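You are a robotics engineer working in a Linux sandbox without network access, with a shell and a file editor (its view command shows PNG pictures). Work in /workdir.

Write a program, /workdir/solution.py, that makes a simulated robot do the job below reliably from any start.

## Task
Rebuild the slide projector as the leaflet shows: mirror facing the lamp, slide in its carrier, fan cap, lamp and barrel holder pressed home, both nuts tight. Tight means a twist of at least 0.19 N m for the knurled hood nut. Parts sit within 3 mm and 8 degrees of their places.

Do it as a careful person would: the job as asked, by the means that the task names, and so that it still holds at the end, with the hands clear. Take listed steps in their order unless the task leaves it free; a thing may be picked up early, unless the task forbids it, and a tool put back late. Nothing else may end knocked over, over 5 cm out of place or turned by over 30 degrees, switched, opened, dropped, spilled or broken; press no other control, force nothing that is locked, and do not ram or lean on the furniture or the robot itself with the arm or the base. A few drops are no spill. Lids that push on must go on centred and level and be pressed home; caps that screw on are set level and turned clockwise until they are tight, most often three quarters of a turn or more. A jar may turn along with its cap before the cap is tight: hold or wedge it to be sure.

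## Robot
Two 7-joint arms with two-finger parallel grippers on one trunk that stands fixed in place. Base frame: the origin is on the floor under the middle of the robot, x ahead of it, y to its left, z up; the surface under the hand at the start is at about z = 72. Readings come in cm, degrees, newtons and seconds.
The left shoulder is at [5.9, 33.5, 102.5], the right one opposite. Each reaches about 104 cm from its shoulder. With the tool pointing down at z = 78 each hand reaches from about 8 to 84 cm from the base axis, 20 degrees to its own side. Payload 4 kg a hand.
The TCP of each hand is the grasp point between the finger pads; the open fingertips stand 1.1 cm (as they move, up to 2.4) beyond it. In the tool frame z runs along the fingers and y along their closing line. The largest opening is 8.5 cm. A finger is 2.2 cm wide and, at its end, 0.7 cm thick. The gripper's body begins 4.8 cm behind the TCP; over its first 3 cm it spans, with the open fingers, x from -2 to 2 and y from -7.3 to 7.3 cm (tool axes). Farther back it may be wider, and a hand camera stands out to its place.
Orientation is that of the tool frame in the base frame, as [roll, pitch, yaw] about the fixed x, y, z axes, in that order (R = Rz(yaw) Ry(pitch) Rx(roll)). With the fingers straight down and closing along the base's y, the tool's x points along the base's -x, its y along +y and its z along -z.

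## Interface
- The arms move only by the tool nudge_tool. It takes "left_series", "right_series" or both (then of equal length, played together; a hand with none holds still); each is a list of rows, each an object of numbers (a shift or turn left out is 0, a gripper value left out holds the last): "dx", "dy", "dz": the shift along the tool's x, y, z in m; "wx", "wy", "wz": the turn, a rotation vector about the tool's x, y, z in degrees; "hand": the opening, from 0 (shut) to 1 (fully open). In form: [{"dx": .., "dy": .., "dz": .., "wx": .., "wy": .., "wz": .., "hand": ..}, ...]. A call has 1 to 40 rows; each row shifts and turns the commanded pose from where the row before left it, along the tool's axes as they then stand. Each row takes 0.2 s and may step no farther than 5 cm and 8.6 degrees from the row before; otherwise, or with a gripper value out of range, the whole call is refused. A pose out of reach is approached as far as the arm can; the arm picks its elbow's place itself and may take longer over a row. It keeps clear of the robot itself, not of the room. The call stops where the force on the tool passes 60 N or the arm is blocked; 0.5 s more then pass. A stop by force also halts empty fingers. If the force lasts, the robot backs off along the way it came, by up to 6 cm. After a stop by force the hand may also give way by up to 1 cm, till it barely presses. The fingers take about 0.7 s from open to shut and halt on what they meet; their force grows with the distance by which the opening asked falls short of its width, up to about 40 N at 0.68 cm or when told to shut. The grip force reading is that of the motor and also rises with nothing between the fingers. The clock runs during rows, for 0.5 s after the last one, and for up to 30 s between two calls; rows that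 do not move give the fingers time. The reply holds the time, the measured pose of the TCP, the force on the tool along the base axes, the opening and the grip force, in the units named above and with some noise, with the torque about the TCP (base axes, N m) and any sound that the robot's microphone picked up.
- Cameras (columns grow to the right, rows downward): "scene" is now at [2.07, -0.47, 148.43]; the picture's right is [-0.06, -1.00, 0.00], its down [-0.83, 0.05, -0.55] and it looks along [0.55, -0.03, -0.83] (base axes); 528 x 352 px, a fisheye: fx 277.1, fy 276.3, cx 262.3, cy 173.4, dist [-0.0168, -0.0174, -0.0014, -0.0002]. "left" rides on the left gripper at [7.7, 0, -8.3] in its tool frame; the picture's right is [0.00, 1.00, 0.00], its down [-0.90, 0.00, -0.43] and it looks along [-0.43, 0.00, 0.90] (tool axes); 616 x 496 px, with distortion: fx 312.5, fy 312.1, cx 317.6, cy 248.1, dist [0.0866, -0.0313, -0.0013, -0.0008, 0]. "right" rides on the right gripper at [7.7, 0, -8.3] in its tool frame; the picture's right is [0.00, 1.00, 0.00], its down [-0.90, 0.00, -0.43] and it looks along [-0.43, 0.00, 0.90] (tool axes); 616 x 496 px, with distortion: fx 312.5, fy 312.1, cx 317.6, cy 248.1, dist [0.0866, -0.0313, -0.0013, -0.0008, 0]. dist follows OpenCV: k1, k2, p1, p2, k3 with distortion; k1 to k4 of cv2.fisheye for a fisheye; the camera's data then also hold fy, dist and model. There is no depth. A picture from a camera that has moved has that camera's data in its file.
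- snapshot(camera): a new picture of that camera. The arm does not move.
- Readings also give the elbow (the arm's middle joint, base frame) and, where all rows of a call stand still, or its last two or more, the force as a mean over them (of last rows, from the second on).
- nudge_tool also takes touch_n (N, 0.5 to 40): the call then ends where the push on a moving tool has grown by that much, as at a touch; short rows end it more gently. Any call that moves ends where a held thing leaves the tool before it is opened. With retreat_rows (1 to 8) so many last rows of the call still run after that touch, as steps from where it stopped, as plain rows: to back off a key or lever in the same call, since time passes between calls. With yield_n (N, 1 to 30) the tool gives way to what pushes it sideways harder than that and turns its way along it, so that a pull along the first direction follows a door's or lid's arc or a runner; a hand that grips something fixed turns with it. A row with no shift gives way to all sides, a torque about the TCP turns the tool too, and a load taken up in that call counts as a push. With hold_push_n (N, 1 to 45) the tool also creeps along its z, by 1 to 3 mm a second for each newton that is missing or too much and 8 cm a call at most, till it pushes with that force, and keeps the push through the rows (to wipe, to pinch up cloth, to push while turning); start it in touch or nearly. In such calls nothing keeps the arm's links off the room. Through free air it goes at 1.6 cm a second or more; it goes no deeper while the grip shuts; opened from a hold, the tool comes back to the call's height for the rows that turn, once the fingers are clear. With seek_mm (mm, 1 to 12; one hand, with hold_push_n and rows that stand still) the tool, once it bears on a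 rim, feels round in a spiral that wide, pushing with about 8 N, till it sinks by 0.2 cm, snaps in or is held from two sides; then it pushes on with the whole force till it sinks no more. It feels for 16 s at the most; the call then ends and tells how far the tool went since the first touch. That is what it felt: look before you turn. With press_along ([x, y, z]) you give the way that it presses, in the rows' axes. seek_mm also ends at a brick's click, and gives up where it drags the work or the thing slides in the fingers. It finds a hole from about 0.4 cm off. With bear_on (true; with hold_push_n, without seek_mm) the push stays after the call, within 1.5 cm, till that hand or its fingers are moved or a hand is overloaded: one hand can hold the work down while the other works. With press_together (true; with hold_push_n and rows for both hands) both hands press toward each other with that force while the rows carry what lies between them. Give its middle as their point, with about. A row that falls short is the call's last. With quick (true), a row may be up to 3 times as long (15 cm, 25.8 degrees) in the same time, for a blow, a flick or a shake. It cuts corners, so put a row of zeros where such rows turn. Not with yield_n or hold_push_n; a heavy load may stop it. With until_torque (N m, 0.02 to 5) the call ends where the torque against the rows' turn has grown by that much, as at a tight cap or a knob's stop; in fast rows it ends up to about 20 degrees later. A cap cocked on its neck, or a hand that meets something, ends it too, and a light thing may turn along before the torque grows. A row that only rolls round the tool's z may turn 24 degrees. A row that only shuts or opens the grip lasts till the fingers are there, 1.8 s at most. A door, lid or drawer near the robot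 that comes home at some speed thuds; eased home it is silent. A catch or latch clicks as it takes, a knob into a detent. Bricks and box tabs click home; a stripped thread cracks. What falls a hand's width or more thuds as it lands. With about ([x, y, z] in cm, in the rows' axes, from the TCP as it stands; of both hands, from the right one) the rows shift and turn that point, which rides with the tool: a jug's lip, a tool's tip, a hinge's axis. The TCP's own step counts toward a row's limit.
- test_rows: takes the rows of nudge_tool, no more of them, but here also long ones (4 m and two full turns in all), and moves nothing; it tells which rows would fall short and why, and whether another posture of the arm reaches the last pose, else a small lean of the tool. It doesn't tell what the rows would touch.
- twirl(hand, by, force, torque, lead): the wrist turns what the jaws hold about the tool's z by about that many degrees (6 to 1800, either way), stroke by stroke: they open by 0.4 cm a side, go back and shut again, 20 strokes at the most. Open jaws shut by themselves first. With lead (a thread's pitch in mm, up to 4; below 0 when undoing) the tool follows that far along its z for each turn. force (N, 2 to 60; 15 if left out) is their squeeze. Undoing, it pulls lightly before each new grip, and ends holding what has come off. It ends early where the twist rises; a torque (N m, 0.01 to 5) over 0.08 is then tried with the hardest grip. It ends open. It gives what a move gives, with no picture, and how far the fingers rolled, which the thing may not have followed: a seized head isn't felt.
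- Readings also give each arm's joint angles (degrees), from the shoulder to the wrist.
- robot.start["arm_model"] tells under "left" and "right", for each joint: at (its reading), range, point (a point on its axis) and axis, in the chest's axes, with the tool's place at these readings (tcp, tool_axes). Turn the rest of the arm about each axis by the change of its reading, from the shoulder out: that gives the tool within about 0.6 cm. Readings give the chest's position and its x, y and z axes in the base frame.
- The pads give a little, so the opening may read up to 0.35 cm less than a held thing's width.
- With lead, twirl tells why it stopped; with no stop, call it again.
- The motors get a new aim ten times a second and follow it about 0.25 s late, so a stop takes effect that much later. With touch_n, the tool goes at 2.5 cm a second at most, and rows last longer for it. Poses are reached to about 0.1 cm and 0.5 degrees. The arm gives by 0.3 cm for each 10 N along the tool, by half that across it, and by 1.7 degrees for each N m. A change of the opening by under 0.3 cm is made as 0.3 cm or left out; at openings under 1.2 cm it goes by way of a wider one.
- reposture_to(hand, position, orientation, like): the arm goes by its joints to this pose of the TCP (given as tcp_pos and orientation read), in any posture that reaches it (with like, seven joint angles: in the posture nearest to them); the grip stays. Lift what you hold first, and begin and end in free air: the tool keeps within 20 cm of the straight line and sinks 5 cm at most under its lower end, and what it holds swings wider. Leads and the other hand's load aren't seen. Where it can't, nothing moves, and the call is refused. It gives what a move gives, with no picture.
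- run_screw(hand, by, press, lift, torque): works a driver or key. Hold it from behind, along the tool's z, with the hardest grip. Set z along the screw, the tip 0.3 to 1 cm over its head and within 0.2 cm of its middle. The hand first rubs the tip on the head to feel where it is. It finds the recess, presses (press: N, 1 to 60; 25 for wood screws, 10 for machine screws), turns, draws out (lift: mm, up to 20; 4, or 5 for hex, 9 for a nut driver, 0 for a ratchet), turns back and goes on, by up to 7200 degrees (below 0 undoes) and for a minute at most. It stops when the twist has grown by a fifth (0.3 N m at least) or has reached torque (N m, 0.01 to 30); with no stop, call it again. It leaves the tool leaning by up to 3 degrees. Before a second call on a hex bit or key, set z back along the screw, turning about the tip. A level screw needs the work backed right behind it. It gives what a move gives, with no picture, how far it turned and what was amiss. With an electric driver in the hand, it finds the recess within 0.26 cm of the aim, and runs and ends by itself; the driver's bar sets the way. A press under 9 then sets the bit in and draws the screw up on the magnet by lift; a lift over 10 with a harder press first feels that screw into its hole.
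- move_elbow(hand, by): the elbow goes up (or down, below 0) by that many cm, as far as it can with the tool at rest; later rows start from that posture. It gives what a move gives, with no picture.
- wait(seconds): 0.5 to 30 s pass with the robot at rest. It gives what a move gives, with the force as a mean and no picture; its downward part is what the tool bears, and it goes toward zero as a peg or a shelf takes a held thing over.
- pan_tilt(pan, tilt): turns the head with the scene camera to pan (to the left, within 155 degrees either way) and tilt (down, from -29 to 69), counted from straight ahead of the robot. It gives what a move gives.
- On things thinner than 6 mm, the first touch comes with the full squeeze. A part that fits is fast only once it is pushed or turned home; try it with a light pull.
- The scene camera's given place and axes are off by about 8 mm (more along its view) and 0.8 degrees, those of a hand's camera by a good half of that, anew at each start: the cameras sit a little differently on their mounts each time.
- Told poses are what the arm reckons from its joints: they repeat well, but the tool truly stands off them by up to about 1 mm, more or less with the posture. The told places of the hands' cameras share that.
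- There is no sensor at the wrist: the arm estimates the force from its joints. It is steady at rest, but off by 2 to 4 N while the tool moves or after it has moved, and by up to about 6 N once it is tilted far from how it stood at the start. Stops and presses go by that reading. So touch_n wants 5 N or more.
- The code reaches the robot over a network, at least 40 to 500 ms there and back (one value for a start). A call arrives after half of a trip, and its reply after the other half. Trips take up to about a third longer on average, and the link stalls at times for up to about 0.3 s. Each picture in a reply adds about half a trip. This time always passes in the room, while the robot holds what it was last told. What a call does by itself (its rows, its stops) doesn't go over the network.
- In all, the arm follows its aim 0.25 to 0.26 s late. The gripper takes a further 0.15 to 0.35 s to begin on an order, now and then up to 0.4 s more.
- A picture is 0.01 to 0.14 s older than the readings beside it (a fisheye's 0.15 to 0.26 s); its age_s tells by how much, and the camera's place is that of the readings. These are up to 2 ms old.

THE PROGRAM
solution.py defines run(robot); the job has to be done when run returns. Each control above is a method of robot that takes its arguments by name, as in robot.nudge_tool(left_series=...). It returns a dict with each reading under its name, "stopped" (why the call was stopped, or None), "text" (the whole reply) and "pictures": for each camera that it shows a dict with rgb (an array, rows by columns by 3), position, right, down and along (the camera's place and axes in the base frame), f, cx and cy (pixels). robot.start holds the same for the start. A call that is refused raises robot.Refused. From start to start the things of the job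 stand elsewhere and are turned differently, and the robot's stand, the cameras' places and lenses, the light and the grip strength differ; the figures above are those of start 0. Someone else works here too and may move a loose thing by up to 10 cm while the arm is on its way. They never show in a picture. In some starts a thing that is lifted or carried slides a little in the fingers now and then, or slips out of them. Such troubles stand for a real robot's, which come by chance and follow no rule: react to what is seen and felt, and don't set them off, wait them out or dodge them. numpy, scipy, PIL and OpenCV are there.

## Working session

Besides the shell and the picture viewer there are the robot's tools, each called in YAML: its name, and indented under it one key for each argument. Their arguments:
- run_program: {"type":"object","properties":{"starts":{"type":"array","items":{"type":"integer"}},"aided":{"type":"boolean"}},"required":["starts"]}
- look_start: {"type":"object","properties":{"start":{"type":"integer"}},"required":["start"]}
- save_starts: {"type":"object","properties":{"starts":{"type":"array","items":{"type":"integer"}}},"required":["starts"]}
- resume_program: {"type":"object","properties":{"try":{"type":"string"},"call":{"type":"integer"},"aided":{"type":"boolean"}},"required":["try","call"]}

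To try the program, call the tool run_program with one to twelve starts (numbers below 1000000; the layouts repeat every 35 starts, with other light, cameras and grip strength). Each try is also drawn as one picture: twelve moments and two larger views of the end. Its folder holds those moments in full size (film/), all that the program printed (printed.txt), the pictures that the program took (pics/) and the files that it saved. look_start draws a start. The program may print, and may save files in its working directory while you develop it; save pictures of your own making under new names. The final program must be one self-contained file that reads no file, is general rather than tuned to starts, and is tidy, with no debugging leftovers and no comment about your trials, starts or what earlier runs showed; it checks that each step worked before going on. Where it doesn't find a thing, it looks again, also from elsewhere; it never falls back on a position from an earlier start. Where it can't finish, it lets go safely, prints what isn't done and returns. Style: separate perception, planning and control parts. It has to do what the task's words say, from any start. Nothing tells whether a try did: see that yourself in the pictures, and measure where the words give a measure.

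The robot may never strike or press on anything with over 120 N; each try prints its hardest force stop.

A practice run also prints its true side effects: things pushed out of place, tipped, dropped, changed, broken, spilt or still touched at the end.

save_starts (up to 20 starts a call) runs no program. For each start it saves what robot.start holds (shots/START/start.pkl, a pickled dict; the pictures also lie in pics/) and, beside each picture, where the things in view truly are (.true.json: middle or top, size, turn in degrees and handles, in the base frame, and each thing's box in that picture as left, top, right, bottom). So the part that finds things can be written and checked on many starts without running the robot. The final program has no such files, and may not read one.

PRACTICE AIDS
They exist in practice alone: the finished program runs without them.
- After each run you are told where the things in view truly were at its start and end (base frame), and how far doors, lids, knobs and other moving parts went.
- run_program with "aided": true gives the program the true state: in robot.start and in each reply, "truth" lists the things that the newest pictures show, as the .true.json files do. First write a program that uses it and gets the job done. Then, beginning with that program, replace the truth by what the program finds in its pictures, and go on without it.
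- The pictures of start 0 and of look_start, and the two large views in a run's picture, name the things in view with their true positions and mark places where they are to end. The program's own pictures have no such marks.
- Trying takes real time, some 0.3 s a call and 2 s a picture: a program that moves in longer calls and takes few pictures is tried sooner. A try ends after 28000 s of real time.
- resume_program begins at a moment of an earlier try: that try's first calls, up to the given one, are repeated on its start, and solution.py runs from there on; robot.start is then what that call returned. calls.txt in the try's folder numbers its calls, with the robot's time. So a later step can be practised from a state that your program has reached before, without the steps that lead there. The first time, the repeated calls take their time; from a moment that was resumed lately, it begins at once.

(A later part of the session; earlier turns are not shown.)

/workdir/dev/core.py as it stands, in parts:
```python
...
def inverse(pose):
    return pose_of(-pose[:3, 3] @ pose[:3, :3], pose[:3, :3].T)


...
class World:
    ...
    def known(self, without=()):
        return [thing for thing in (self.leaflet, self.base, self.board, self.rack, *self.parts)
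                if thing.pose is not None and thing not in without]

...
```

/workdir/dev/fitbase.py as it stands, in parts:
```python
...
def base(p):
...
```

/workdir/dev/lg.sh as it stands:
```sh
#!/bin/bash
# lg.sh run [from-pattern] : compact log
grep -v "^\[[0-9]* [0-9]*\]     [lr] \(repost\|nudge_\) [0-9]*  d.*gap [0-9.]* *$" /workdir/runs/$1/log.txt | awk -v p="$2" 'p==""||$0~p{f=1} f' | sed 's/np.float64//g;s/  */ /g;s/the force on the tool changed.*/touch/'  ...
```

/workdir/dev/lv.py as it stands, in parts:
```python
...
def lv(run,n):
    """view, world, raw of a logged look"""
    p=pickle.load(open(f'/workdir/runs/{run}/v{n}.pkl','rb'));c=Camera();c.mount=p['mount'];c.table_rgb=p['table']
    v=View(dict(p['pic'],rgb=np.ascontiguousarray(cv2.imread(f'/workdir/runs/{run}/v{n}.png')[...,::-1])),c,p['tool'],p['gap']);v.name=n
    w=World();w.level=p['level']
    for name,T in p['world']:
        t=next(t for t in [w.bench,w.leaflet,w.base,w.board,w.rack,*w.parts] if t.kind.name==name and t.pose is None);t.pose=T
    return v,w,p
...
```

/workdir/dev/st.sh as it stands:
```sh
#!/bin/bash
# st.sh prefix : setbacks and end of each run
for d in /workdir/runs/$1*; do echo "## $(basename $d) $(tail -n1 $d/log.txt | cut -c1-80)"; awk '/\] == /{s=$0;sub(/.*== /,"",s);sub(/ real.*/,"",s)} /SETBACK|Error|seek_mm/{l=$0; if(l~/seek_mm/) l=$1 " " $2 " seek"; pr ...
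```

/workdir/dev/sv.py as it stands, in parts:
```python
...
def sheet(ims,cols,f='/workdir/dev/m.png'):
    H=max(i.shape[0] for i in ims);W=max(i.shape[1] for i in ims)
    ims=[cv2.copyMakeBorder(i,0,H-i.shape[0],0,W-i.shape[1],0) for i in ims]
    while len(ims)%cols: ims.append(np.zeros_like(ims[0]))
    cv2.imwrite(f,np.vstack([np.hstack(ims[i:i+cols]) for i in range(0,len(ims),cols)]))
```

run_program:
  starts: [147,148,149,150,151,152,153,154,155,156,157,158]
  aided: false

```text
start 147: the program ran to its end; ended at 1710 s after 742 calls; force stops 0; side effects: none; picture: runs/030_start147/film.png
truly, at the start (base frame, cm): lamp mirror middle [54.9, 38.2, 75.7], turned -101.0 degrees; brass-framed lens middle [53.1, 29.1, 75.7], turned -101.0 degrees; green heat filter middle [55.5, 41.2, 75.7], turned -101.0 degrees; steel-framed lens middle [53.7, 32.1, 75.7], turned -101.0 degrees; fan wheel middle [57.3, -31.1, 73.2], turned -65.0 degrees; slide carrier middle [72.4, 13.0, 74.3], turned 127.0 degrees; colour slide middle [54.3, 35.1, 75.7], turned -101.0 degrees; lens barrel middle [65.8, -4.9, 74.2], turned -82.0 degrees; lamp hood middle [73.0, 39.3, 76.9], turned 5.0 degrees; fan cap middle [65.7, 1.1, 72.6], turned 103.0 degrees; projector lamp middle [71.4, -6.7, 73.2], turned 86.0 degrees; barrel holder middle [55.9, -16.8, 73.7], turned 25.0 degrees; knurled hood nut middle [70.8, -28.7, 73.2], turned 179.0 degrees; knurled hood nut middle [66.2, -17.1, 73.7], turned -61.0 degrees; lens rack middle [54.3, 35.1, 73.3], turned -101.0 degrees; lock lever middle [49.0, 52.4, 74.1], turned -90.0 degrees
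truly, at the end (base frame, cm): steel-framed lens middle [54.5, 2.9, 78.5], turned -90.0 degrees; slide carrier middle [54.5, 0.0, 77.3], turned -90.0 degrees; colour slide middle [54.5, 0.0, 78.5], turned -90.0 degrees; lens barrel middle [54.4, -4.8, 78.5], turned -90.0 degrees; lamp hood middle [54.5, 11.0, 79.9], turned -90.0 degrees; barrel holder middle [54.5, -4.4, 78.6], turned -90.0 degrees; knurled hood nut middle [51.1, 17.8, 83.6], turned -153.0 degrees; knurled hood nut middle [57.9, 17.8, 83.6], turned -63.0 degrees; glass globe middle [51.2, -51.0, 78.8], turned -90.0 degrees; lock lever middle [49.0, 52.4, 74.1], turned -90.0 degrees; globe gasket middle [51.2, -41.2, 74.2], turned -90.0 degrees; lock bolt middle [49.0, 62.4, 74.8], turned -90.0 degrees; wire guard middle [61.0, -46.0, 79.7], turned -90.0 degrees; lock parts board middle [54.5, 57.5, 72.9], turned -90.0 degrees; light base middle [56.8, -66.0, 75.9], turned -90.0 degrees; lens rack middle [54.3, 35.1, 73.3], turned -101.0 degrees
Setback: the slide carrier is not in the fingers.
Setback: the barrel holder slipped from the fingers.
The projector is rebuilt.

start 148: the program ran to its end; ended at 1599 s after 663 calls; force stops 0; side effects: none; picture: runs/030_start148/film.png
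truly, at the start (base frame, cm): lamp mirror middle [51.0, 27.4, 75.7], turned -75.0 degrees; brass-framed lens middle [53.4, 18.5, 75.7], turned -75.0 degrees; green heat filter middle [50.2, 30.4, 75.7], turned -75.0 degrees; steel-framed lens middle [52.6, 21.4, 75.7], turned -75.0 degrees; fan wheel middle [40.6, -6.3, 73.2], turned -153.0 degrees; slide carrier middle [40.0, -43.8, 74.3], turned 126.0 degrees; colour slide middle [51.8, 24.4, 75.7], turned -75.0 degrees; lens barrel middle [44.9, -19.6, 74.2], turned -126.0 degrees; lamp hood middle [68.0, 15.7, 76.9], turned 99.0 degrees; fan cap middle [36.3, -26.5, 72.6], turned 165.0 degrees; projector lamp middle [68.9, -5.3, 73.2], turned -168.0 degrees; barrel holder middle [50.4, -37.4, 73.4], turned -121.0 degrees; knurled hood nut middle [53.7, -23.9, 73.7], turned -124.0 degrees; knurled hood nut middle [73.5, -14.6, 72.7], turned -65.0 degrees; lens rack middle [51.8, 24.4, 73.3], turned -75.0 degrees; lock lever middle [49.0, 42.4, 74.1], turned -90.0 degrees
truly, at the end (base frame, cm): slide carrier middle [54.5, -9.9, 77.3], turned 90.0 degrees; colour slide middle [54.5, -10.0, 78.5], turned -90.0 degrees; lens barrel middle [54.6, -14.8, 78.5], turned -90.0 degrees; lamp hood middle [54.6, 1.0, 79.9], turned -90.0 degrees; barrel holder middle [54.6, -14.3, 78.6], turned -90.0 degrees; knurled hood nut middle [51.1, 7.8, 83.6], turned -119.0 degrees; knurled hood nut middle [57.9, 7.9, 83.6], turned -82.0 degrees; glass globe middle [51.2, -61.0, 78.8], turned -90.0 degrees; lock bolt middle [49.0, 52.4, 74.8], turned -90.0 degrees; globe gasket middle [51.2, -51.2, 74.2], turned -90.0 degrees; lock lever middle [49.0, 42.4, 74.1], turned -90.0 degrees; lock parts board middle [54.5, 47.5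, 72.9], turned -90.0 degrees; wire guard middle [61.0, -56.0, 79.7], turned -90.0 degrees; lock plate middle [52.8, 70.0, 76.1], turned -90.0 degrees; lens rack middle [51.8, 24.5, 73.3], turned -75.0 degrees; light base middle [56.8, -76.0, 75.9], turned -90.0 degrees
The projector is rebuilt.

start 149: the program ran to its end; ended at 2248 s after 961 calls; force stops 0; side effects: none; picture: runs/030_start149/film.png
truly, at the start (base frame, cm): lamp mirror middle [48.7, 31.7, 75.7], turned -112.0 degrees; brass-framed lens middle [45.2, 23.1, 75.7], turned -112.0 degrees; green heat filter middle [49.8, 34.6, 75.7], turned -112.0 degrees; steel-framed lens middle [46.4, 25.9, 75.7], turned -112.0 degrees; fan wheel middle [39.0, -28.3, 73.2], turned 140.0 degrees; slide carrier middle [80.0, -38.3, 74.3], turned 98.0 degrees; colour slide middle [47.5, 28.8, 75.7], turned -112.0 degrees; lens barrel middle [50.5, -23.1, 74.2], turned -120.0 degrees; lamp hood middle [71.9, 31.0, 76.9], turned -92.0 degrees; fan cap middle [56.2, -36.1, 72.6], turned 108.0 degrees; projector lamp middle [78.9, -4.8, 73.2], turned 40.0 degrees; barrel holder middle [83.2, -31.2, 72.7], turned 105.0 degrees; knurled hood nut middle [48.3, -7.2, 72.7], turned -167.0 degrees; knurled hood nut middle [72.2, -2.7, 72.7], turned -125.0 degrees; projector base middle [59.3, 1.8, 77.9], turned -90.0 degrees; projector parts board middle [66.0, -24.2, 73.4], turned -90.0 degrees
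truly, at the end (base frame, cm): slide carrier middle [59.6, -5.0, 77.3], turned -90.0 degrees; colour slide middle [59.6, -5.1, 78.5], turned -90.0 degrees; lens barrel middle [59.4, -9.9, 78.5], turned -90.0 degrees; lamp hood middle [59.6, 6.1, 79.9], turned -90.0 degrees; barrel holder middle [59.5, -9.4, 78.6], turned -90.0 degrees; knurled hood nut middle [62.9, 12.8, 83.6], turned -168.0 degrees; knurled hood nut middle [56.1, 12.8, 83.6], turned 117.0 degrees; glass globe middle [56.2, -56.0, 78.8], turned -90.0 degrees; lock lever middle [54.0, 47.4, 74.1], turned -90.0 degrees; lock bolt middle [54.0, 57.4, 74.8], turned -90.0 degrees; globe gasket middle [56.2, -46.2, 74.2], turned -90.0 degrees; lock parts board middle [59.5, 52.5, 72.9], turned -90.0 degrees; lens rack middle [47.5, 28.8, 73.3], turned -112.0 degrees; wire guard middle [66.0, -51.0, 79.7], turned -90.0 degrees; light base middle [61.8, -71.0, 75.9], turned -90.0 degrees; lock plate middle [57.8, 75.0, 76.1], turned -90.0 degrees
Setback: the fan cap does not go in.
The projector is rebuilt.

start 150: the program ran to its end; ended at 1611 s after 672 calls; force stops 0; side effects: none; picture: runs/030_start150/film.png
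truly, at the start (base frame, cm): lamp mirror middle [53.3, 35.9, 75.7], turned -82.0 degrees; brass-framed lens middle [54.6, 26.7, 75.7], turned -82.0 degrees; green heat filter middle [52.8, 38.9, 75.7], turned -82.0 degrees; steel-framed lens middle [54.2, 29.7, 75.7], turned -82.0 degrees; fan wheel middle [86.9, -28.6, 73.2], turned -68.0 degrees; slide carrier middle [47.0, 10.1, 74.3], turned -77.0 degrees; colour slide middle [53.7, 32.8, 75.7], turned -82.0 degrees; lens barrel middle [71.2, 1.0, 74.2], turned -36.0 degrees; lamp hood middle [71.5, 30.5, 76.9], turned -81.0 degrees; fan cap middle [69.0, 15.3, 72.6], turned 180.0 degrees; projector lamp middle [76.3, -10.1, 73.2], turned -93.0 degrees; barrel holder middle [70.4, -34.3, 73.5], turned -44.0 degrees; knurled hood nut middle [42.1, 0.4, 72.7], turned -118.0 degrees; knurled hood nut middle [56.2, -23.7, 73.7], turned -15.0 degrees; lock lever middle [54.0, 47.3, 74.1], turned -90.0 degrees; post cap middle [59.5, 46.5, 73.6], turned -90.0 degrees
truly, at the end (base frame, cm): slide carrier middle [59.5, -5.0, 77.3], turned 90.0 degrees; colour slide middle [59.5, -5.0, 78.5], turned -90.0 degrees; lens barrel middle [59.6, -9.9, 78.5], turned -90.0 degrees; lamp hood middle [59.5, 6.0, 79.9], turned -90.0 degrees; barrel holder middle [59.5, -9.4, 78.6], turned -90.0 degrees; knurled hood nut middle [56.1, 12.8, 83.6], turned -106.0 degrees; glass globe middle [56.2, -56.0, 78.8], turned -90.0 degrees; lock lever middle [54.0, 47.3, 74.1], turned -90.0 degrees; lock bolt middle [54.0, 57.4, 74.8], turned -90.0 degrees; globe gasket middle [56.2, -46.2, 74.2], turned -90.0 degrees; lock parts board middle [59.5, 52.5, 72.9], turned -90.0 degrees; lens rack middle [53.7, 32.9, 73.3], turned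 -82.0 degrees; wire guard middle [66.0, -51.0, 79.7], turned -90.0 degrees; light base middle [61.8, -71.0, 75.9], turned -90.0 degrees; lock plate middle [57.8, 75.0, 76.1], turned -90.0 degrees
The projector is rebuilt.

start 151: the program ran to its end; ended at 1873 s after 666 calls; force stops 0; side effects: none; picture: runs/030_start151/film.png
truly, at the start (base frame, cm): lamp mirror middle [53.6, 23.4, 75.7], turned -111.0 degrees; brass-framed lens middle [50.2, 14.7, 75.7], turned -111.0 degrees; green heat filter middle [54.7, 26.3, 75.7], turned -111.0 degrees; steel-framed lens middle [51.3, 17.6, 75.7], turned -111.0 degrees; fan wheel middle [67.0, -1.7, 73.2], turned 5.0 degrees; slide carrier middle [68.1, -21.1, 74.3], turned -92.0 degrees; colour slide middle [52.5, 20.5, 75.7], turned -111.0 degrees; lens barrel middle [78.5, -44.9, 74.2], turned -5.0 degrees; lamp hood middle [65.1, 21.5, 76.9], turned -90.0 degrees; fan cap middle [61.6, -33.4, 73.6], turned 33.0 degrees; projector lamp middle [66.4, -48.8, 73.2], turned 116.0 degrees; barrel holder middle [74.6, -29.8, 73.1], turned -105.0 degrees; knurled hood nut middle [36.9, -13.3, 72.7], turned 56.0 degrees; knurled hood nut middle [43.2, -9.0, 72.7], turned -32.0 degrees; lens rack middle [52.5, 20.5, 73.3], turned -111.0 degrees; lock lever middle [49.0, 37.3, 74.1], turned -90.0 degrees
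truly, at the end (base frame, cm): slide carrier middle [54.5, -15.0, 77.3], turned -90.0 degrees; colour slide middle [54.6, -15.0, 78.5], turned -90.0 degrees; lens barrel middle [54.4, -19.8, 78.5], turned -90.0 degrees; lamp hood middle [54.5, -4.0, 79.9], turned -90.0 degrees; barrel holder middle [54.5, -19.4, 78.6], turned 90.0 degrees; knurled hood nut middle [51.2, 2.8, 83.6], turned 9.0 degrees; knurled hood nut middle [58.0, 2.8, 83.6], turned 172.0 degrees; lock bolt middle [49.0, 47.4, 74.8], turned -90.0 degrees; glass globe middle [51.2, -66.0, 78.8], turned -90.0 degrees; globe gasket middle [51.2, -56.2, 74.2], turned -90.0 degrees; lock lever middle [49.0, 37.3, 74.1], turned -90.0 degrees; lock parts board middle [54.5, 42.5, 72.9], turned -90.0 degrees; lock plate middle [52.8, 65.0, 76.1], turned -90.0 degrees; wire guard middle [61.0, -61.0, 79.7], turned -90.0 degrees; projector parts board middle [63.1, -37.9, 73.4], turned -97.0 degrees; red cross-head screwdriver middle [67.8, 45.0, 73.5], turned -90.0 degrees
The projector is rebuilt.

start 152: the program ran to its end; ended at 1560 s after 627 calls; force stops 0; side effects: none; picture: runs/030_start152/film.png
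truly, at the start (base frame, cm): lamp mirror middle [54.8, 32.9, 75.7], turned -104.0 degrees; brass-framed lens middle [52.5, 23.9, 75.7], turned -104.0 degrees; green heat filter middle [55.5, 35.9, 75.7], turned -104.0 degrees; steel-framed lens middle [53.3, 26.9, 75.7], turned -104.0 degrees; fan wheel middle [35.2, -15.1, 73.2], turned -12.0 degrees; slide carrier middle [68.6, -11.3, 74.3], turned 99.0 degrees; colour slide middle [54.0, 29.9, 75.7], turned -104.0 degrees; lens barrel middle [52.6, -35.6, 74.2], turned 4.0 degrees; lamp hood middle [74.3, 30.7, 76.9], turned -143.0 degrees; fan cap middle [66.3, 8.9, 72.6], turned -73.0 degrees; projector lamp middle [44.5, -34.4, 73.2], turned -92.0 degrees; barrel holder middle [71.9, -1.6, 72.7], turned 143.0 degrees; knurled hood nut middle [61.6, -21.6, 73.7], turned 118.0 degrees; knurled hood nut middle [72.5, -37.4, 72.7], turned 14.0 degrees; projector base middle [54.3, 1.7, 77.9], turned -90.0 degrees; projector parts board middle [61.0, -24.2, 73.4], turned -90.0 degrees
truly, at the end (base frame, cm): slide carrier middle [54.6, -5.0, 77.3], turned 90.0 degrees; colour slide middle [54.6, -5.0, 78.5], turned -90.0 degrees; lens barrel middle [54.5, -9.8, 78.5], turned -90.0 degrees; lamp hood middle [54.6, 6.0, 79.9], turned -90.0 degrees; barrel holder middle [54.5, -9.4, 78.6], turned -90.0 degrees; knurled hood nut middle [57.9, 12.8, 83.6], turned 27.0 degrees; knurled hood nut middle [51.1, 12.8, 83.6], turned 28.0 degrees; glass globe middle [51.2, -56.0, 78.8], turned -90.0 degrees; lock lever middle [49.0, 47.3, 74.1], turned -90.0 degrees; lock bolt middle [49.0, 57.4, 74.8], turned -90.0 degrees; globe gasket middle [51.2, -46.2, 74.2], turned -90.0 degrees; lock parts board middle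 [54.5, 52.5, 72.9], turned -90.0 degrees; wire guard middle [61.0, -51.0, 79.7], turned -90.0 degrees; lens rack middle [54.0, 29.9, 73.3], turned -104.0 degrees; light base middle [56.8, -71.0, 75.9], turned -90.0 degrees; lock plate middle [52.8, 75.0, 76.1], turned -90.0 degrees
The projector is rebuilt.

start 153: the program ran to its end; ended at 1804 s after 843 calls; force stops 0; side effects: none; picture: runs/030_start153/film.png
truly, at the start (base frame, cm): lamp mirror middle [55.3, 33.2, 75.7], turned -111.0 degrees; brass-framed lens middle [52.1, 24.5, 75.7], turned -111.0 degrees; green heat filter middle [56.4, 36.1, 75.7], turned -111.0 degrees; steel-framed lens middle [53.1, 27.4, 75.7], turned -111.0 degrees; fan wheel middle [46.8, -29.7, 73.2], turned 180.0 degrees; slide carrier middle [44.1, -1.8, 74.3], turned -93.0 degrees; colour slide middle [54.2, 30.3, 75.7], turned -111.0 degrees; lens barrel middle [60.9, -20.3, 75.2], turned 1.0 degrees; lamp hood middle [74.2, 27.8, 76.9], turned -82.0 degrees; fan cap middle [73.1, 13.2, 72.6], turned 159.0 degrees; projector lamp middle [77.4, 2.9, 73.2], turned -145.0 degrees; barrel holder middle [64.8, -33.4, 73.3], turned -88.0 degrees; knurled hood nut middle [47.6, -12.7, 72.7], turned 55.0 degrees; knurled hood nut middle [79.1, -40.1, 72.7], turned 45.0 degrees; projector base middle [59.3, 1.7, 77.9], turned -90.0 degrees; projector parts board middle [67.1, -23.3, 73.4], turned -92.0 degrees
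truly, at the end (base frame, cm): slide carrier middle [44.1, -1.8, 74.3], turned -93.0 degrees; colour slide middle [54.2, 30.3, 75.7], turned -111.0 degrees; lens barrel middle [60.9, -20.6, 75.2], turned 0.0 degrees; lamp hood middle [59.5, 5.9, 79.9], turned -90.0 degrees; barrel holder middle [64.8, -33.4, 73.3], turned -88.0 degrees; knurled hood nut middle [62.9, 12.8, 83.6], turned 50.0 degrees; glass globe middle [56.2, -56.0, 78.8], turned -90.0 degrees; lock lever middle [54.0, 47.3, 74.1], turned -90.0 degrees; lock bolt middle [54.0, 57.4, 74.8], turned -90.0 degrees; globe gasket middle [56.2, -46.2, 74.2], turned -90.0 degrees; lever cap middle [59.5, 52.0, 73.6], turned -90.0 degrees; post cap middle [59.5, 46.5, 73.6], turned -90.0 degrees; relock plunger middle [59.5, 58.0, 74.1], turned -90.0 degrees; lock parts board middle [59.5, 52.5, 72.9], turned -90.0 degrees; wire guard middle [66.0, -51.0, 79.7], turned -90.0 degrees; lens rack middle [54.2, 30.3, 73.3], turned -111.0 degrees
Setback: the lamp does not go in.
Setback: the lamp does not go in.
Setback: there is no clear way.
Setback: the hood nut slipped from the fingers.
Setback: there is no way to take hold of the hood nut.
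Setback: there is no way to take hold of the hood nut.
Setback: there is no way to take hold of the hood nut.
Setback: there is no way to take hold of the hood nut.
Setback: there is no way to take hold of the hood nut.
Setback: there is no way to take hold of the hood nut.
Setback: there is no way to take hold of the hood nut.
Setback: there is no way to take hold of the hood nut.
Setback: there is no way to take hold of the hood nut.
Not done: hood nut, slide carrier, slide, lens barrel, barrel holder.

start 154: the program ran to its end; ended at 1717 s after 649 calls; force stops 0; side effects: none; picture: runs/030_start154/film.png
truly, at the start (base frame, cm): lamp mirror middle [51.2, 19.7, 75.7], turned -97.0 degrees; brass-framed lens middle [50.1, 10.4, 75.7], turned -97.0 degrees; green heat filter middle [51.5, 22.8, 75.7], turned -97.0 degrees; steel-framed lens middle [50.5, 13.5, 75.7], turned -97.0 degrees; fan wheel middle [66.6, -1.6, 73.2], turned -40.0 degrees; slide carrier middle [68.8, -48.5, 72.7], turned 22.0 degrees; colour slide middle [50.8, 16.6, 75.7], turned -97.0 degrees; lens barrel middle [79.8, -37.1, 74.2], turned -171.0 degrees; lamp hood middle [75.0, 18.9, 76.9], turned -177.0 degrees; fan cap middle [42.1, -9.2, 72.6], turned 12.0 degrees; projector lamp middle [40.8, -26.9, 73.2], turned -131.0 degrees; barrel holder middle [66.7, -17.2, 72.7], turned -57.0 degrees; knurled hood nut middle [63.3, -30.4, 73.7], turned -132.0 degrees; knurled hood nut middle [52.0, -29.9, 73.7], turned 69.0 degrees; lens rack middle [50.8, 16.6, 73.3], turned -97.0 degrees; lock lever middle [49.0, 37.3, 74.1], turned -90.0 degrees
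truly, at the end (base frame, cm): slide carrier middle [54.5, -15.1, 77.3], turned 90.0 degrees; colour slide middle [54.6, -15.0, 78.5], turned -90.0 degrees; lens barrel middle [54.4, -19.9, 78.5], turned -90.0 degrees; lamp hood middle [54.5, -4.1, 79.9], turned -90.0 degrees; barrel holder middle [54.5, -19.4, 78.6], turned -90.0 degrees; knurled hood nut middle [58.0, 2.8, 83.6], turned -122.0 degrees; knurled hood nut middle [51.2, 2.8, 83.6], turned 64.0 degrees; lock bolt middle [49.0, 47.4, 74.8], turned -90.0 degrees; glass globe middle [51.2, -66.0, 78.8], turned -90.0 degrees; globe gasket middle [51.2, -56.2, 74.2], turned -90.0 degrees; lock lever middle [49.0, 37.3, 74.1], turned -90.0 degrees; lock parts board middle [54.5, 42.5, 72.9], turned -90.0 degrees; lock plate middle [52.8, 65.0, 76.1], turned -90.0 degrees; post cap middle [54.5, 36.5, 73.6], turned -90.0 degrees; wire guard middle [61.0, -61.0, 79.7], turned -90.0 degrees; projector parts board middle [58.7, -35.6, 73.4], turned -93.0 degrees
The projector is rebuilt.

start 155: the program ran to its end; ended at 1807 s after 812 calls; force stops 0; side effects: none; picture: runs/030_start155/film.png
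truly, at the start (base frame, cm): lamp mirror middle [51.9, 31.1, 75.7], turned -71.0 degrees; brass-framed lens middle [55.0, 22.3, 75.7], turned -71.0 degrees; green heat filter middle [50.9, 34.0, 75.7], turned -71.0 degrees; steel-framed lens middle [53.9, 25.3, 75.7], turned -71.0 degrees; fan wheel middle [70.9, -4.6, 73.2], turned 49.0 degrees; slide carrier middle [64.4, -3.4, 74.3], turned -15.0 degrees; colour slide middle [52.9, 28.2, 75.7], turned -71.0 degrees; lens barrel middle [69.6, -15.4, 74.2], turned -8.0 degrees; lamp hood middle [77.6, 21.0, 76.9], turned 59.0 degrees; fan cap middle [58.7, -42.2, 72.6], turned 15.0 degrees; projector lamp middle [65.0, -42.7, 73.2], turned 29.0 degrees; barrel holder middle [71.3, -29.7, 75.7], turned 81.0 degrees; knurled hood nut middle [41.7, 1.6, 72.7], turned 169.0 degrees; knurled hood nut middle [37.3, -35.6, 72.7], turned 2.0 degrees; lock cover screw middle [60.2, 41.0, 73.8], turned -90.0 degrees; projector base middle [54.3, -3.3, 77.9], turned -90.0 degrees
truly, at the end (base frame, cm): slide carrier middle [54.6, -10.0, 77.3], turned -90.0 degrees; colour slide middle [54.5, -10.0, 78.5], turned -90.0 degrees; lens barrel middle [54.6, -14.8, 78.5], turned -90.0 degrees; lamp hood middle [54.6, 1.0, 79.9], turned -90.0 degrees; barrel holder middle [54.5, -14.4, 78.6], turned 90.0 degrees; knurled hood nut middle [51.1, 7.8, 83.6], turned 174.0 degrees; glass globe middle [51.2, -61.0, 78.8], turned -90.0 degrees; lock bolt middle [49.0, 52.4, 74.8], turned -90.0 degrees; globe gasket middle [51.2, -51.2, 74.2], turned -90.0 degrees; lock lever middle [49.0, 42.3, 74.1], turned -90.0 degrees; lock parts board middle [54.5, 47.5, 72.9], turned -90.0 degrees; wire guard middle [61.0, -56.0, 79.7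], turned -90.0 degrees; lock plate middle [52.8, 70.0, 76.1], turned -90.0 degrees; lens rack middle [52.9, 28.2, 73.3], turned -71.0 degrees; light base middle [56.8, -76.0, 75.9], turned -90.0 degrees; red cross-head screwdriver middle [67.8, 50.0, 73.5], turned -90.0 degrees
Setback: the lamp does not go in.
Setback: the hood nut is not in the fingers.
Setback: the base is no longer where it was.
The projector is rebuilt.

start 156: the program ran to its end; ended at 1559 s after 628 calls; force stops 0; side effects: none; picture: runs/030_start156/film.png
truly, at the start (base frame, cm): lamp mirror middle [46.2, 15.7, 75.7], turned -107.0 degrees; brass-framed lens middle [43.5, 6.7, 75.7], turned -107.0 degrees; green heat filter middle [47.1, 18.6, 75.7], turned -107.0 degrees; steel-framed lens middle [44.4, 9.7, 75.7], turned -107.0 degrees; fan wheel middle [41.2, -20.3, 73.2], turned -102.0 degrees; slide carrier middle [69.9, -20.3, 74.3], turned -106.0 degrees; colour slide middle [45.3, 12.7, 75.7], turned -107.0 degrees; lens barrel middle [62.3, -34.7, 75.2], turned 9.0 degrees; lamp hood middle [73.9, 18.4, 76.9], turned -13.0 degrees; fan cap middle [63.7, -24.7, 72.6], turned 10.0 degrees; projector lamp middle [77.8, -47.7, 73.2], turned -146.0 degrees; barrel holder middle [52.9, -45.4, 73.7], turned 85.0 degrees; knurled hood nut middle [68.1, -15.6, 72.7], turned 12.0 degrees; knurled hood nut middle [42.9, -34.5, 72.7], turned 161.0 degrees; lock lever middle [49.0, 32.3, 74.1], turned -90.0 degrees; post cap middle [54.5, 31.5, 73.6], turned -90.0 degrees
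truly, at the end (base frame, cm): slide carrier middle [54.5, -20.0, 77.3], turned -90.0 degrees; colour slide middle [54.5, -20.0, 78.5], turned -90.0 degrees; lens barrel middle [54.4, -24.8, 78.5], turned -90.0 degrees; lamp hood middle [54.5, -9.0, 79.9], turned -90.0 degrees; barrel holder middle [54.5, -24.4, 78.6], turned -90.0 degrees; knurled hood nut middle [57.9, -2.2, 83.6], turned -17.0 degrees; knurled hood nut middle [51.1, -2.2, 83.6], turned 151.0 degrees; lock bolt middle [49.0, 42.4, 74.8], turned -90.0 degrees; globe gasket middle [51.2, -61.2, 74.2], turned -90.0 degrees; lock plate middle [52.8, 60.0, 76.1], turned -90.0 degrees; glass globe middle [51.2, -71.0, 78.8], turned -90.0 degrees; lock lever middle [49.0, 32.3, 74.1], turned -90.0 degrees; lock parts board middle [54.5, 37.5, 72.9], turned -90.0 degrees; wire guard middle [61.0, -66.0, 79.7], turned -90.0 degrees; post cap middle [54.5, 31.5, 73.6], turned -90.0 degrees; projector parts board middle [61.0, -39.2, 73.4], turned -90.0 degrees
Setback: the barrel holder is no longer where it was.
The projector is rebuilt.

start 157: the program ran to its end; ended at 1597 s after 669 calls; force stops 0; side effects: none; picture: runs/030_start157/film.png
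truly, at the start (base frame, cm): lamp mirror middle [51.8, 27.0, 75.7], turned -95.0 degrees; brass-framed lens middle [50.9, 17.7, 75.7], turned -95.0 degrees; green heat filter middle [52.1, 30.1, 75.7], turned -95.0 degrees; steel-framed lens middle [51.2, 20.8, 75.7], turned -95.0 degrees; fan wheel middle [38.1, 5.0, 73.2], turned 175.0 degrees; slide carrier middle [80.4, -40.5, 74.3], turned 142.0 degrees; colour slide middle [51.5, 23.9, 75.7], turned -95.0 degrees; lens barrel middle [67.3, -14.1, 74.2], turned 102.0 degrees; lamp hood middle [71.4, 25.4, 76.9], turned -175.0 degrees; fan cap middle [72.2, -12.5, 72.6], turned 168.0 degrees; projector lamp middle [65.5, -39.8, 73.2], turned 9.0 degrees; barrel holder middle [43.9, -24.8, 72.7], turned -170.0 degrees; knurled hood nut middle [72.5, -18.6, 72.7], turned -166.0 degrees; knurled hood nut middle [64.3, -25.7, 73.7], turned -165.0 degrees; lens rack middle [51.5, 23.9, 73.3], turned -95.0 degrees; projector base middle [54.3, -3.2, 77.9], turned -90.0 degrees
truly, at the end (base frame, cm): slide carrier middle [54.6, -10.0, 77.3], turned -90.0 degrees; colour slide middle [54.6, -10.0, 78.5], turned -90.0 degrees; lens barrel middle [54.6, -14.9, 78.5], turned -90.0 degrees; lamp hood middle [54.5, 1.0, 79.9], turned -90.0 degrees; barrel holder middle [54.5, -14.4, 78.6], turned -90.0 degrees; knurled hood nut middle [57.9, 7.8, 83.6], turned 105.0 degrees; knurled hood nut middle [51.1, 7.8, 83.6], turned 124.0 degrees; glass globe middle [51.2, -61.0, 78.8], turned -90.0 degrees; lock bolt middle [49.0, 52.4, 74.8], turned -90.0 degrees; globe gasket middle [51.2, -51.2, 74.2], turned -90.0 degrees; lock lever middle [49.0, 42.4, 74.1], turned -90.0 degrees; lock parts board middle [54.5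, 47.5, 72.9], turned -90.0 degrees; wire guard middle [61.0, -56.0, 79.7], turned -90.0 degrees; lock plate middle [52.8, 70.0, 76.1], turned -90.0 degrees; lens rack middle [51.5, 23.9, 73.3], turned -95.0 degrees; light base middle [56.8, -76.0, 75.9], turned -90.0 degrees
The projector is rebuilt.

start 158: the program ran to its end; ended at 1534 s after 638 calls; force stops 0; side effects: none; picture: runs/030_start158/film.png
truly, at the start (base frame, cm): lamp mirror middle [50.7, 32.0, 75.7], turned -75.0 degrees; brass-framed lens middle [53.1, 23.1, 75.7], turned -75.0 degrees; green heat filter middle [49.9, 35.0, 75.7], turned -75.0 degrees; steel-framed lens middle [52.3, 26.1, 75.7], turned -75.0 degrees; fan wheel middle [65.8, -7.6, 73.2], turned 125.0 degrees; slide carrier middle [54.8, -32.4, 75.3], turned 141.0 degrees; colour slide middle [51.5, 29.0, 75.7], turned -75.0 degrees; lens barrel middle [70.2, 11.8, 74.2], turned -79.0 degrees; lamp hood middle [75.0, 34.3, 76.9], turned -4.0 degrees; fan cap middle [69.9, -36.2, 72.6], turned 145.0 degrees; projector lamp middle [63.2, -37.6, 73.2], turned 140.0 degrees; barrel holder middle [43.6, -14.8, 72.7], turned -88.0 degrees; knurled hood nut middle [33.1, -21.7, 72.7], turned 145.0 degrees; knurled hood nut middle [65.1, -28.6, 73.7], turned 32.0 degrees; lens rack middle [51.5, 29.0, 73.3], turned -75.0 degrees; projector parts board middle [62.6, -24.5, 73.4], turned -90.0 degrees
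truly, at the end (base frame, cm): green heat filter middle [54.6, 0.0, 78.5], turned -90.0 degrees; slide carrier middle [54.5, -5.0, 77.3], turned -90.0 degrees; colour slide middle [54.6, -5.1, 78.5], turned -90.0 degrees; lens barrel middle [54.6, -9.8, 78.5], turned -90.0 degrees; lamp hood middle [54.5, 5.9, 79.9], turned -90.0 degrees; barrel holder middle [54.5, -9.4, 78.6], turned -90.0 degrees; knurled hood nut middle [51.2, 12.8, 83.6], turned 140.0 degrees; knurled hood nut middle [58.0, 12.8, 83.6], turned 29.0 degrees; glass globe middle [51.2, -56.0, 78.8], turned -90.0 degrees; lock lever middle [49.0, 47.3, 74.1], turned -90.0 degrees; lock bolt middle [49.0, 57.4, 74.8], turned -90.0 degrees; globe gasket middle [51.2, -46.2, 74.2], turned -90.0 degrees; post cap middle [54.5, 46.5, 73.6], turned -90.0 degrees; lock parts board middle [54.5, 52.5, 72.9], turned -90.0 degrees; wire guard middle [61.0, -51.0, 79.7], turned -90.0 degrees; lens rack middle [51.5, 29.0, 73.3], turned -75.0 degrees
The projector is rebuilt.
```

```bash
cd /workdir; dev/st.sh 030 5; dev/lg.sh 030_start153 '== hood nut' 170 | awk '/no clear way/{s=1} {b[NR]=$0} s&&!p{for(i=NR-14;i<NR;i++)print b[i];p=1} p{print; if(++n>62) exit}'; cat dev/sv.py
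```

```text
## 030_start147 [742 1710] END real 955
   slide carrier: [558 1370] !! SETBACK the slide carrier is not in the fingers
   barrel holder: [692 1612] !! SETBACK the barrel holder slipped from the fingers
## 030_start148 [663 1598] END real 897
## 030_start149 [959 2248] END real 1140
   fan cap: [229 475] !! SETBACK the fan cap does not go in
   fan cap: [341 718] !! SETBACK the robot refused a move (it found no way there; nothing moved)
   slide carrier: [789 1910] !! SETBACK the robot refused a move (it found no way there; nothing moved)
## 030_start150 [668 1611] END real 881
   fan wheel: [64 172] !! SETBACK the robot refused a move (it found no way there; nothing moved)
   fan wheel: [64 172] !! SETBACK the robot refused a move (it found no way there; nothing moved)
   fan wheel: [66 181] !! SETBACK the robot refused a move (it found no way there; nothing moved)
   lamp: [155 345] !! SETBACK the robot refused a move (it found no way there; nothing moved)
## 030_start151 [665 1872] END real 947
   lamp: [175 432] !! SETBACK the robot refused a move (it found no way there; nothing moved)
## 030_start152 [627 1560] END real 854
## 030_start153 [843 1804] END real 1035
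   lamp: [248 465] !! SETBACK the lamp does not go in
   lamp: [374 665] !! SETBACK the lamp does not go in
   lamp: [402 728] !! SETBACK there is no clear way
   hood nut: [774 1581] !! SETBACK the hood nut slipped from the fingers
   hood nut: [783 1598] !! SETBACK there is no way to take hold of the hood nut
## 030_start154 [647 1717] END real 933
   lamp: [150 328] !! SETBACK the robot refused a move (it found no way there; nothing moved)
   lamp: [152 340] !! SETBACK the robot refused a move (it found no way there; nothing moved)
## 030_start155 [810 1807] END real 986
   lamp: [245 440] !! SETBACK the lamp does not go in
   lamp: [247 443] !! SETBACK the robot refused a move (it found no way there; nothing moved)
   lamp: [277 503] !! SETBACK the robot refused a move (it found no way there; nothing moved)
   hood nut: [515 937] !! SETBACK the hood nut is not in the fingers
   hood nut: [592 1251] !! SETBACK the base is no longer where it was
## 030_start156 [628 1559] END real 874
   barrel holder: [572 1465] !! SETBACK the barrel holder is no longer where it was
## 030_start157 [668 1596] END real 880
   slide carrier: [494 1275] !! SETBACK the robot refused a move (it found no way there; nothing moved)
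## 030_start158 [638 1534] END real 856
import pickle,glob,sys,time,os
from core import *
np.set_printoptions(suppress=True,linewidth=170)
def load(run):
    out={};truth={}
    for h in 'rl':
        cam=Camera();V=[]
        for f in sorted(glob.glob(f'/workdir/runs/{run}/{h}[sc][0-9].pkl')):
            p=pickle.load(open(f,'rb'));v=View(p,cam,p['read'],8.51);v.name=f[-7:-4];v.read=p.get('read');V.append(v)
            for t in p['truth']:
                L=truth.setdefault(t['name'],[])
                if not any(np.allclose(t['centre'],u['centre'],atol=.3) for u in L): L.append(t)
        out[h]=V
    return out,truth
RUNS=[f'010_start{i}' for i in (8,29,6,14,15,20)]
def overlay(v,items,scale=2,crop=None,pad=15):
    im=(255*(v.rgb[...,::-1]/255.)**.7).astype(np.uint8)
    px=np.vstack([v.project(apply(T,Contour(v,s,T,[v.fingers]).points)) for s,T in items]+[np.zeros((0,2))])
    lo,hi=np.zeros(2,int),v.size
    if crop:
        c=np.vstack([v.project(apply(T,s.corners)) for s,T in items]);c=c[c[:,0]>-99]
        if len(c):
            lo=np.clip(c.min(0)-pad,0,v.size-20).astype(int);hi=np.clip(c.max(0)+pad,lo+20,v.size).astype(int)
        scale=crop/max(hi-lo)
    im=cv2.resize(im[lo[1]:hi[1],lo[0]:hi[0]],None,fx=scale,fy=scale,interpolation=cv2.INTER_CUBIC)
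    for q in (px-lo+.5)*scale-.5: cv2.circle(im,(int(round(q[0]*8)),int(round(q[1]*8))),5,(0,255,0),-1,cv2.LINE_AA,3)
    return im
def sheet(ims,cols,f='/workdir/dev/m.png'):
    H=max(i.shape[0] for i in ims);W=max(i.shape[1] for i in ims)
    ims=[cv2.copyMakeBorder(i,0,H-i.shape[0],0,W-i.shape[1],0) for i in ims]
    while len(ims)%cols: ims.append(np.zeros_like(ims[0]))
    cv2.imwrite(f,np.vstack([np.hstack(ims[i:i+cols]) for i in range(0,len(ims),cols)]))
```

View /workdir/runs/030_start153/film.png

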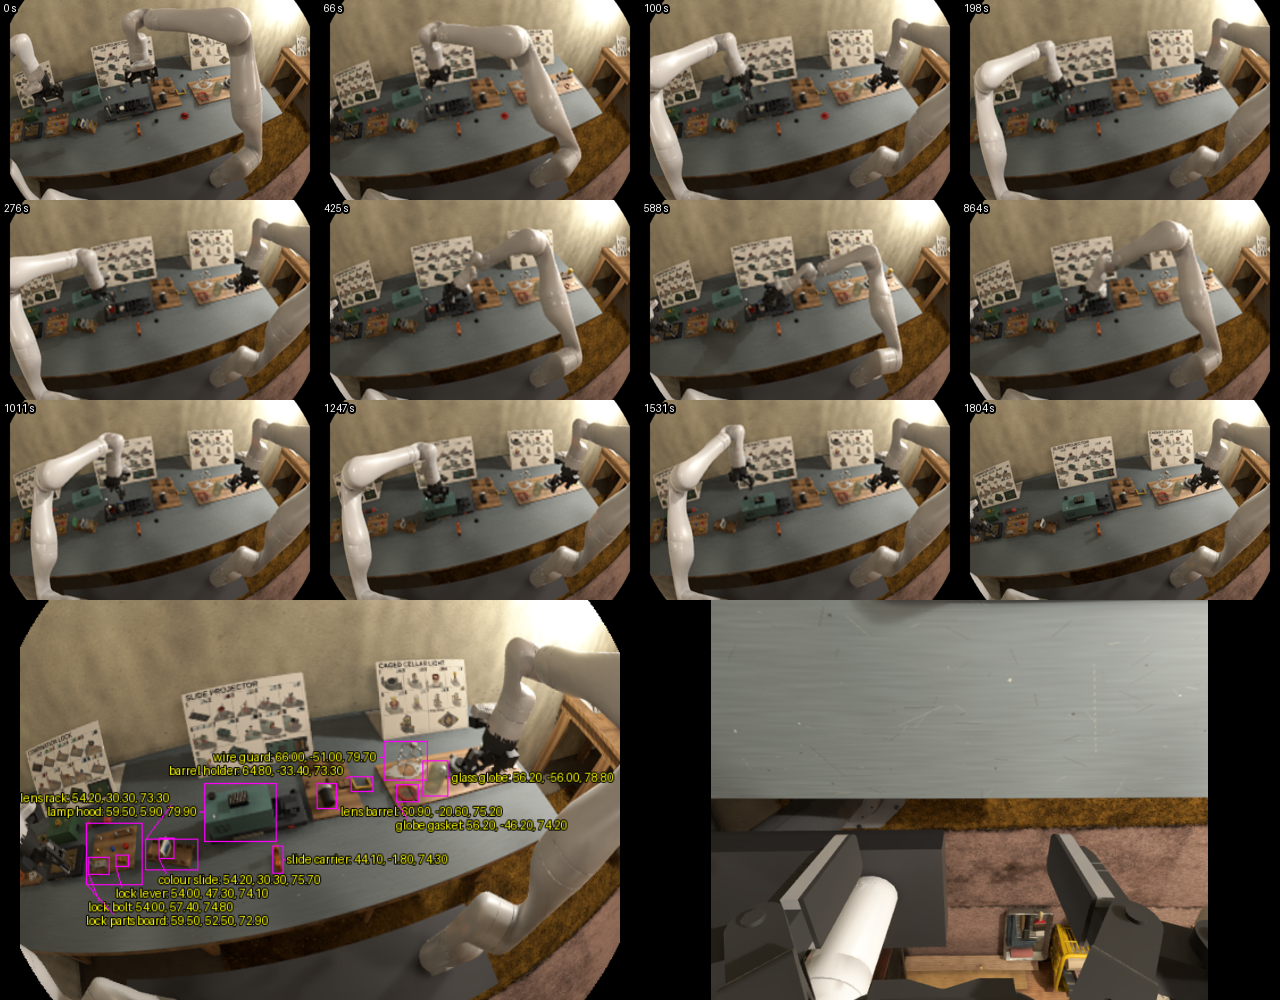

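```bash
cd /workdir && dev/lg.sh 030_start153 '^.75[0-9] ' 170 | head -36; cat dev/lv.py
```

```text
[753 1532] base sup 0.80 seen 413 col 0.00 ft 1.0 m 0.35 [-0.02 0.04 -0.01 0. 0. -0.02]
[753 1532] located hood nut [ 62.9 12.75 82.92 0. -0. 148.95] off goal [ 0.01 -0.05 0.06] 0.1 
[753 1532] == hood nut real 878
[762 1558] refine [758, 762] sup 0.87 seen 369 col 0.36 ft 1.0 m 0.64 [ 0.06 -0.01 -0.03 -1.1 0.44 -0.1 ]
[762 1558] near sup 0.86 seen 375 col 0.36 ft 1.0 m 0.64 [ 79. -40.04 72.01 1.78 1.92 -0.05]
[762 1558] located hood nut [ 79.02 -40.06 72.02 -0. -0. 0.1 ] off goal [ 22.94 -52.87 -10.85] 0.1 
[762 1558] plan False ('right', (2.3), (2.4), 'lean 15 cam -0.3 hd 105', 'lean 15 cam -0.3 hd 30')
[762 1558] - grasp
[765 1563] refine [765] sup 0.77 seen 257 col 0.12 ft 1.0 m 0.39 [0.01 0. 0. 0.39 0.09 0.08]
[767 1568] r nudge_ 4 {'touch_n': 12} d [-0.01 -0.08 -4.8 ] miss [-0.05 -0.02 -0.02 -0.1 -0.03 -0.17] F [ 0.7 -0.3 1.6] gap 3.6 
[768 1570] r nudge_ 5 {'touch_n': 7} d [ 0.07 0.02 -1.19] miss [ 0.02 -0. -0.01 -0.1 -0.03 -0.17] F [0.4 0. 1.3] gap 3.6 
[770 1573] r nudge_ 3 {'touch_n': 14} d [-0.01 0.01 4.04] miss [ 0.01 0.02 0.06 -0.07 -0.12 -0.15] F [ 0.6 -0.6 0. ] gap 2.39 
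[772 1574] hand v772 sup 0.61 seen 290 col 0.00 ft 1.0 m 0.25 [ 0.01 -0.01 0. -0. -0.01 0. ] 
[772 1574] - set_down
[774 1581] r repost 0 d [-7.84 27.13 -0.8 ] miss [ 23.64 -24.32 -0.79 0.12 0.16 41.95] F [0.3 1.5 0.6] gap 0.0 the held thing left the tool; the commanded pose is now the
[774 1581] !! SETBACK the hood nut slipped from the fingers
[774 1581] - clear_hand
[776 1584] == hood nut real 900
[783 1598] refine [780, 783] sup 0.28 seen 286 col -0.63 ft 0.7 m 0.00 [-0.19 -0.16 -0.4 -4. 3.19 0.34]
[783 1598] near sup 0.43 seen 433 col 0.22 ft 1.0 m 0.27 [ 67.67 -11.38 73.3 -124.45 5.62 122.95]
[783 1598] leaning hood nut sup 0.77 seen 411 col 0.30 ft 1.0 m 0.54
[783 1598] located hood nut [ 66.53 -12.04 72.43 -48.76 1.34 -10.54] off goal [ 10.52 -24.31 -10.68] 48.6 
[783 1598] plan True None
[783 1598] aside hood nut True None
[783 1598] !! SETBACK there is no way to take hold of the hood nut
[783 1598] - clear_hand
[784 1611] == hood nut real 919
[792 1628] refine [787, 792] sup 0.71 seen 493 col 0.39 ft 1.0 m 0.56 [-0. 0.05 0.09 3.05 0.16 -1.36]
[792 1628] near sup 0.51 seen 483 col 0.35 ft 1.0 m 0.38 [ 66.75 -11.37 72.31 -7.57 -6.94 0.22]
[792 1628] located hood nut [ 66.53 -12.02 72.55 -48.73 2.49 -11.58] off goal [ 10.53 -24.28 -10.56] 48.6 
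[792 1628] plan True None
[792 1628] aside hood nut True None
[792 1628] !! SETBACK there is no way to take hold of the hood nut
[792 1628] - clear_hand
[793 1639] == hood nut real 937
[799 1652] refine [796, 799] sup 0.74 seen 496 col 0.42 ft 1.0 m 0.61 [ 0.02 0. -0.01 1.36 -0.5 1.23]
from sv import *
KN={k.name:k for k in (BENCH,LEAFLET,BASE,BOARD,RACK,HOOD,*PLATES,WHEEL,CARRIER,HOLDER,LAMP,BARREL,CAP,NUT)}
def lv(run,n):
    """view, world, raw of a logged look"""
    p=pickle.load(open(f'/workdir/runs/{run}/v{n}.pkl','rb'));c=Camera();c.mount=p['mount'];c.table_rgb=p['table']
    v=View(dict(p['pic'],rgb=np.ascontiguousarray(cv2.imread(f'/workdir/runs/{run}/v{n}.png')[...,::-1])),c,p['tool'],p['gap']);v.name=n
    w=World();w.level=p['level']
    for name,T in p['world']:
        t=next(t for t in [w.bench,w.leaflet,w.base,w.board,w.rack,*w.parts] if t.kind.name==name and t.pose is None);t.pose=T
    return v,w,p
def thing(w,name): return next(t for t in [w.base,w.board,w.rack,*w.parts] if t.kind.name==name)
```

```bash
cd /workdir/dev && cat > t17.py <<'EOF'
from lv import *
ims=[]
for n in (780,783,787,792):
    v,w,p=lv('030_start153',n)
    ims.append(cv2.resize((255*(v.rgb[130:370,170:470,::-1]/255.)**.7).astype(np.uint8),None,fx=2,fy=2,interpolation=cv2.INTER_CUBIC))
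sheet(ims,2)
v,w,p=lv('030_start153',799)
for t in w.known(): print(t.kind.name,(inverse(w.base.pose)@t.pose)[:3,3].round(2))
EOF
python3 t17.py
```

```text
leaflet [ 3.17 33.08  0.02]
projector base [0. 0. 0.]
parts board [25.14  7.6  -0.07]
lens rack [-28.46  -5.23   0.03]
hood [-4.28  0.    3.02]
green heat filter [ 1.7  -0.    6.52]
brass-framed lens [-0.5  -0.    6.52]
mirror [-6.2   0.    6.52]
slide [-28.47  -5.22   3.78]
steel-framed lens [ 3.9  -0.    6.52]
fan wheel [-10.    0.    4.2]
slide carrier [  3.63 -15.38   0.03]
barrel holder [35.22  6.84  1.24]
lamp [-3.4   0.    4.31]
lens barrel [22.19 -1.71  3.08]
fan cap [-10.   -0.    6.7]
hood nut [-11.     3.4   10.85]
hood nut [13.81  7.06  0.53]
```

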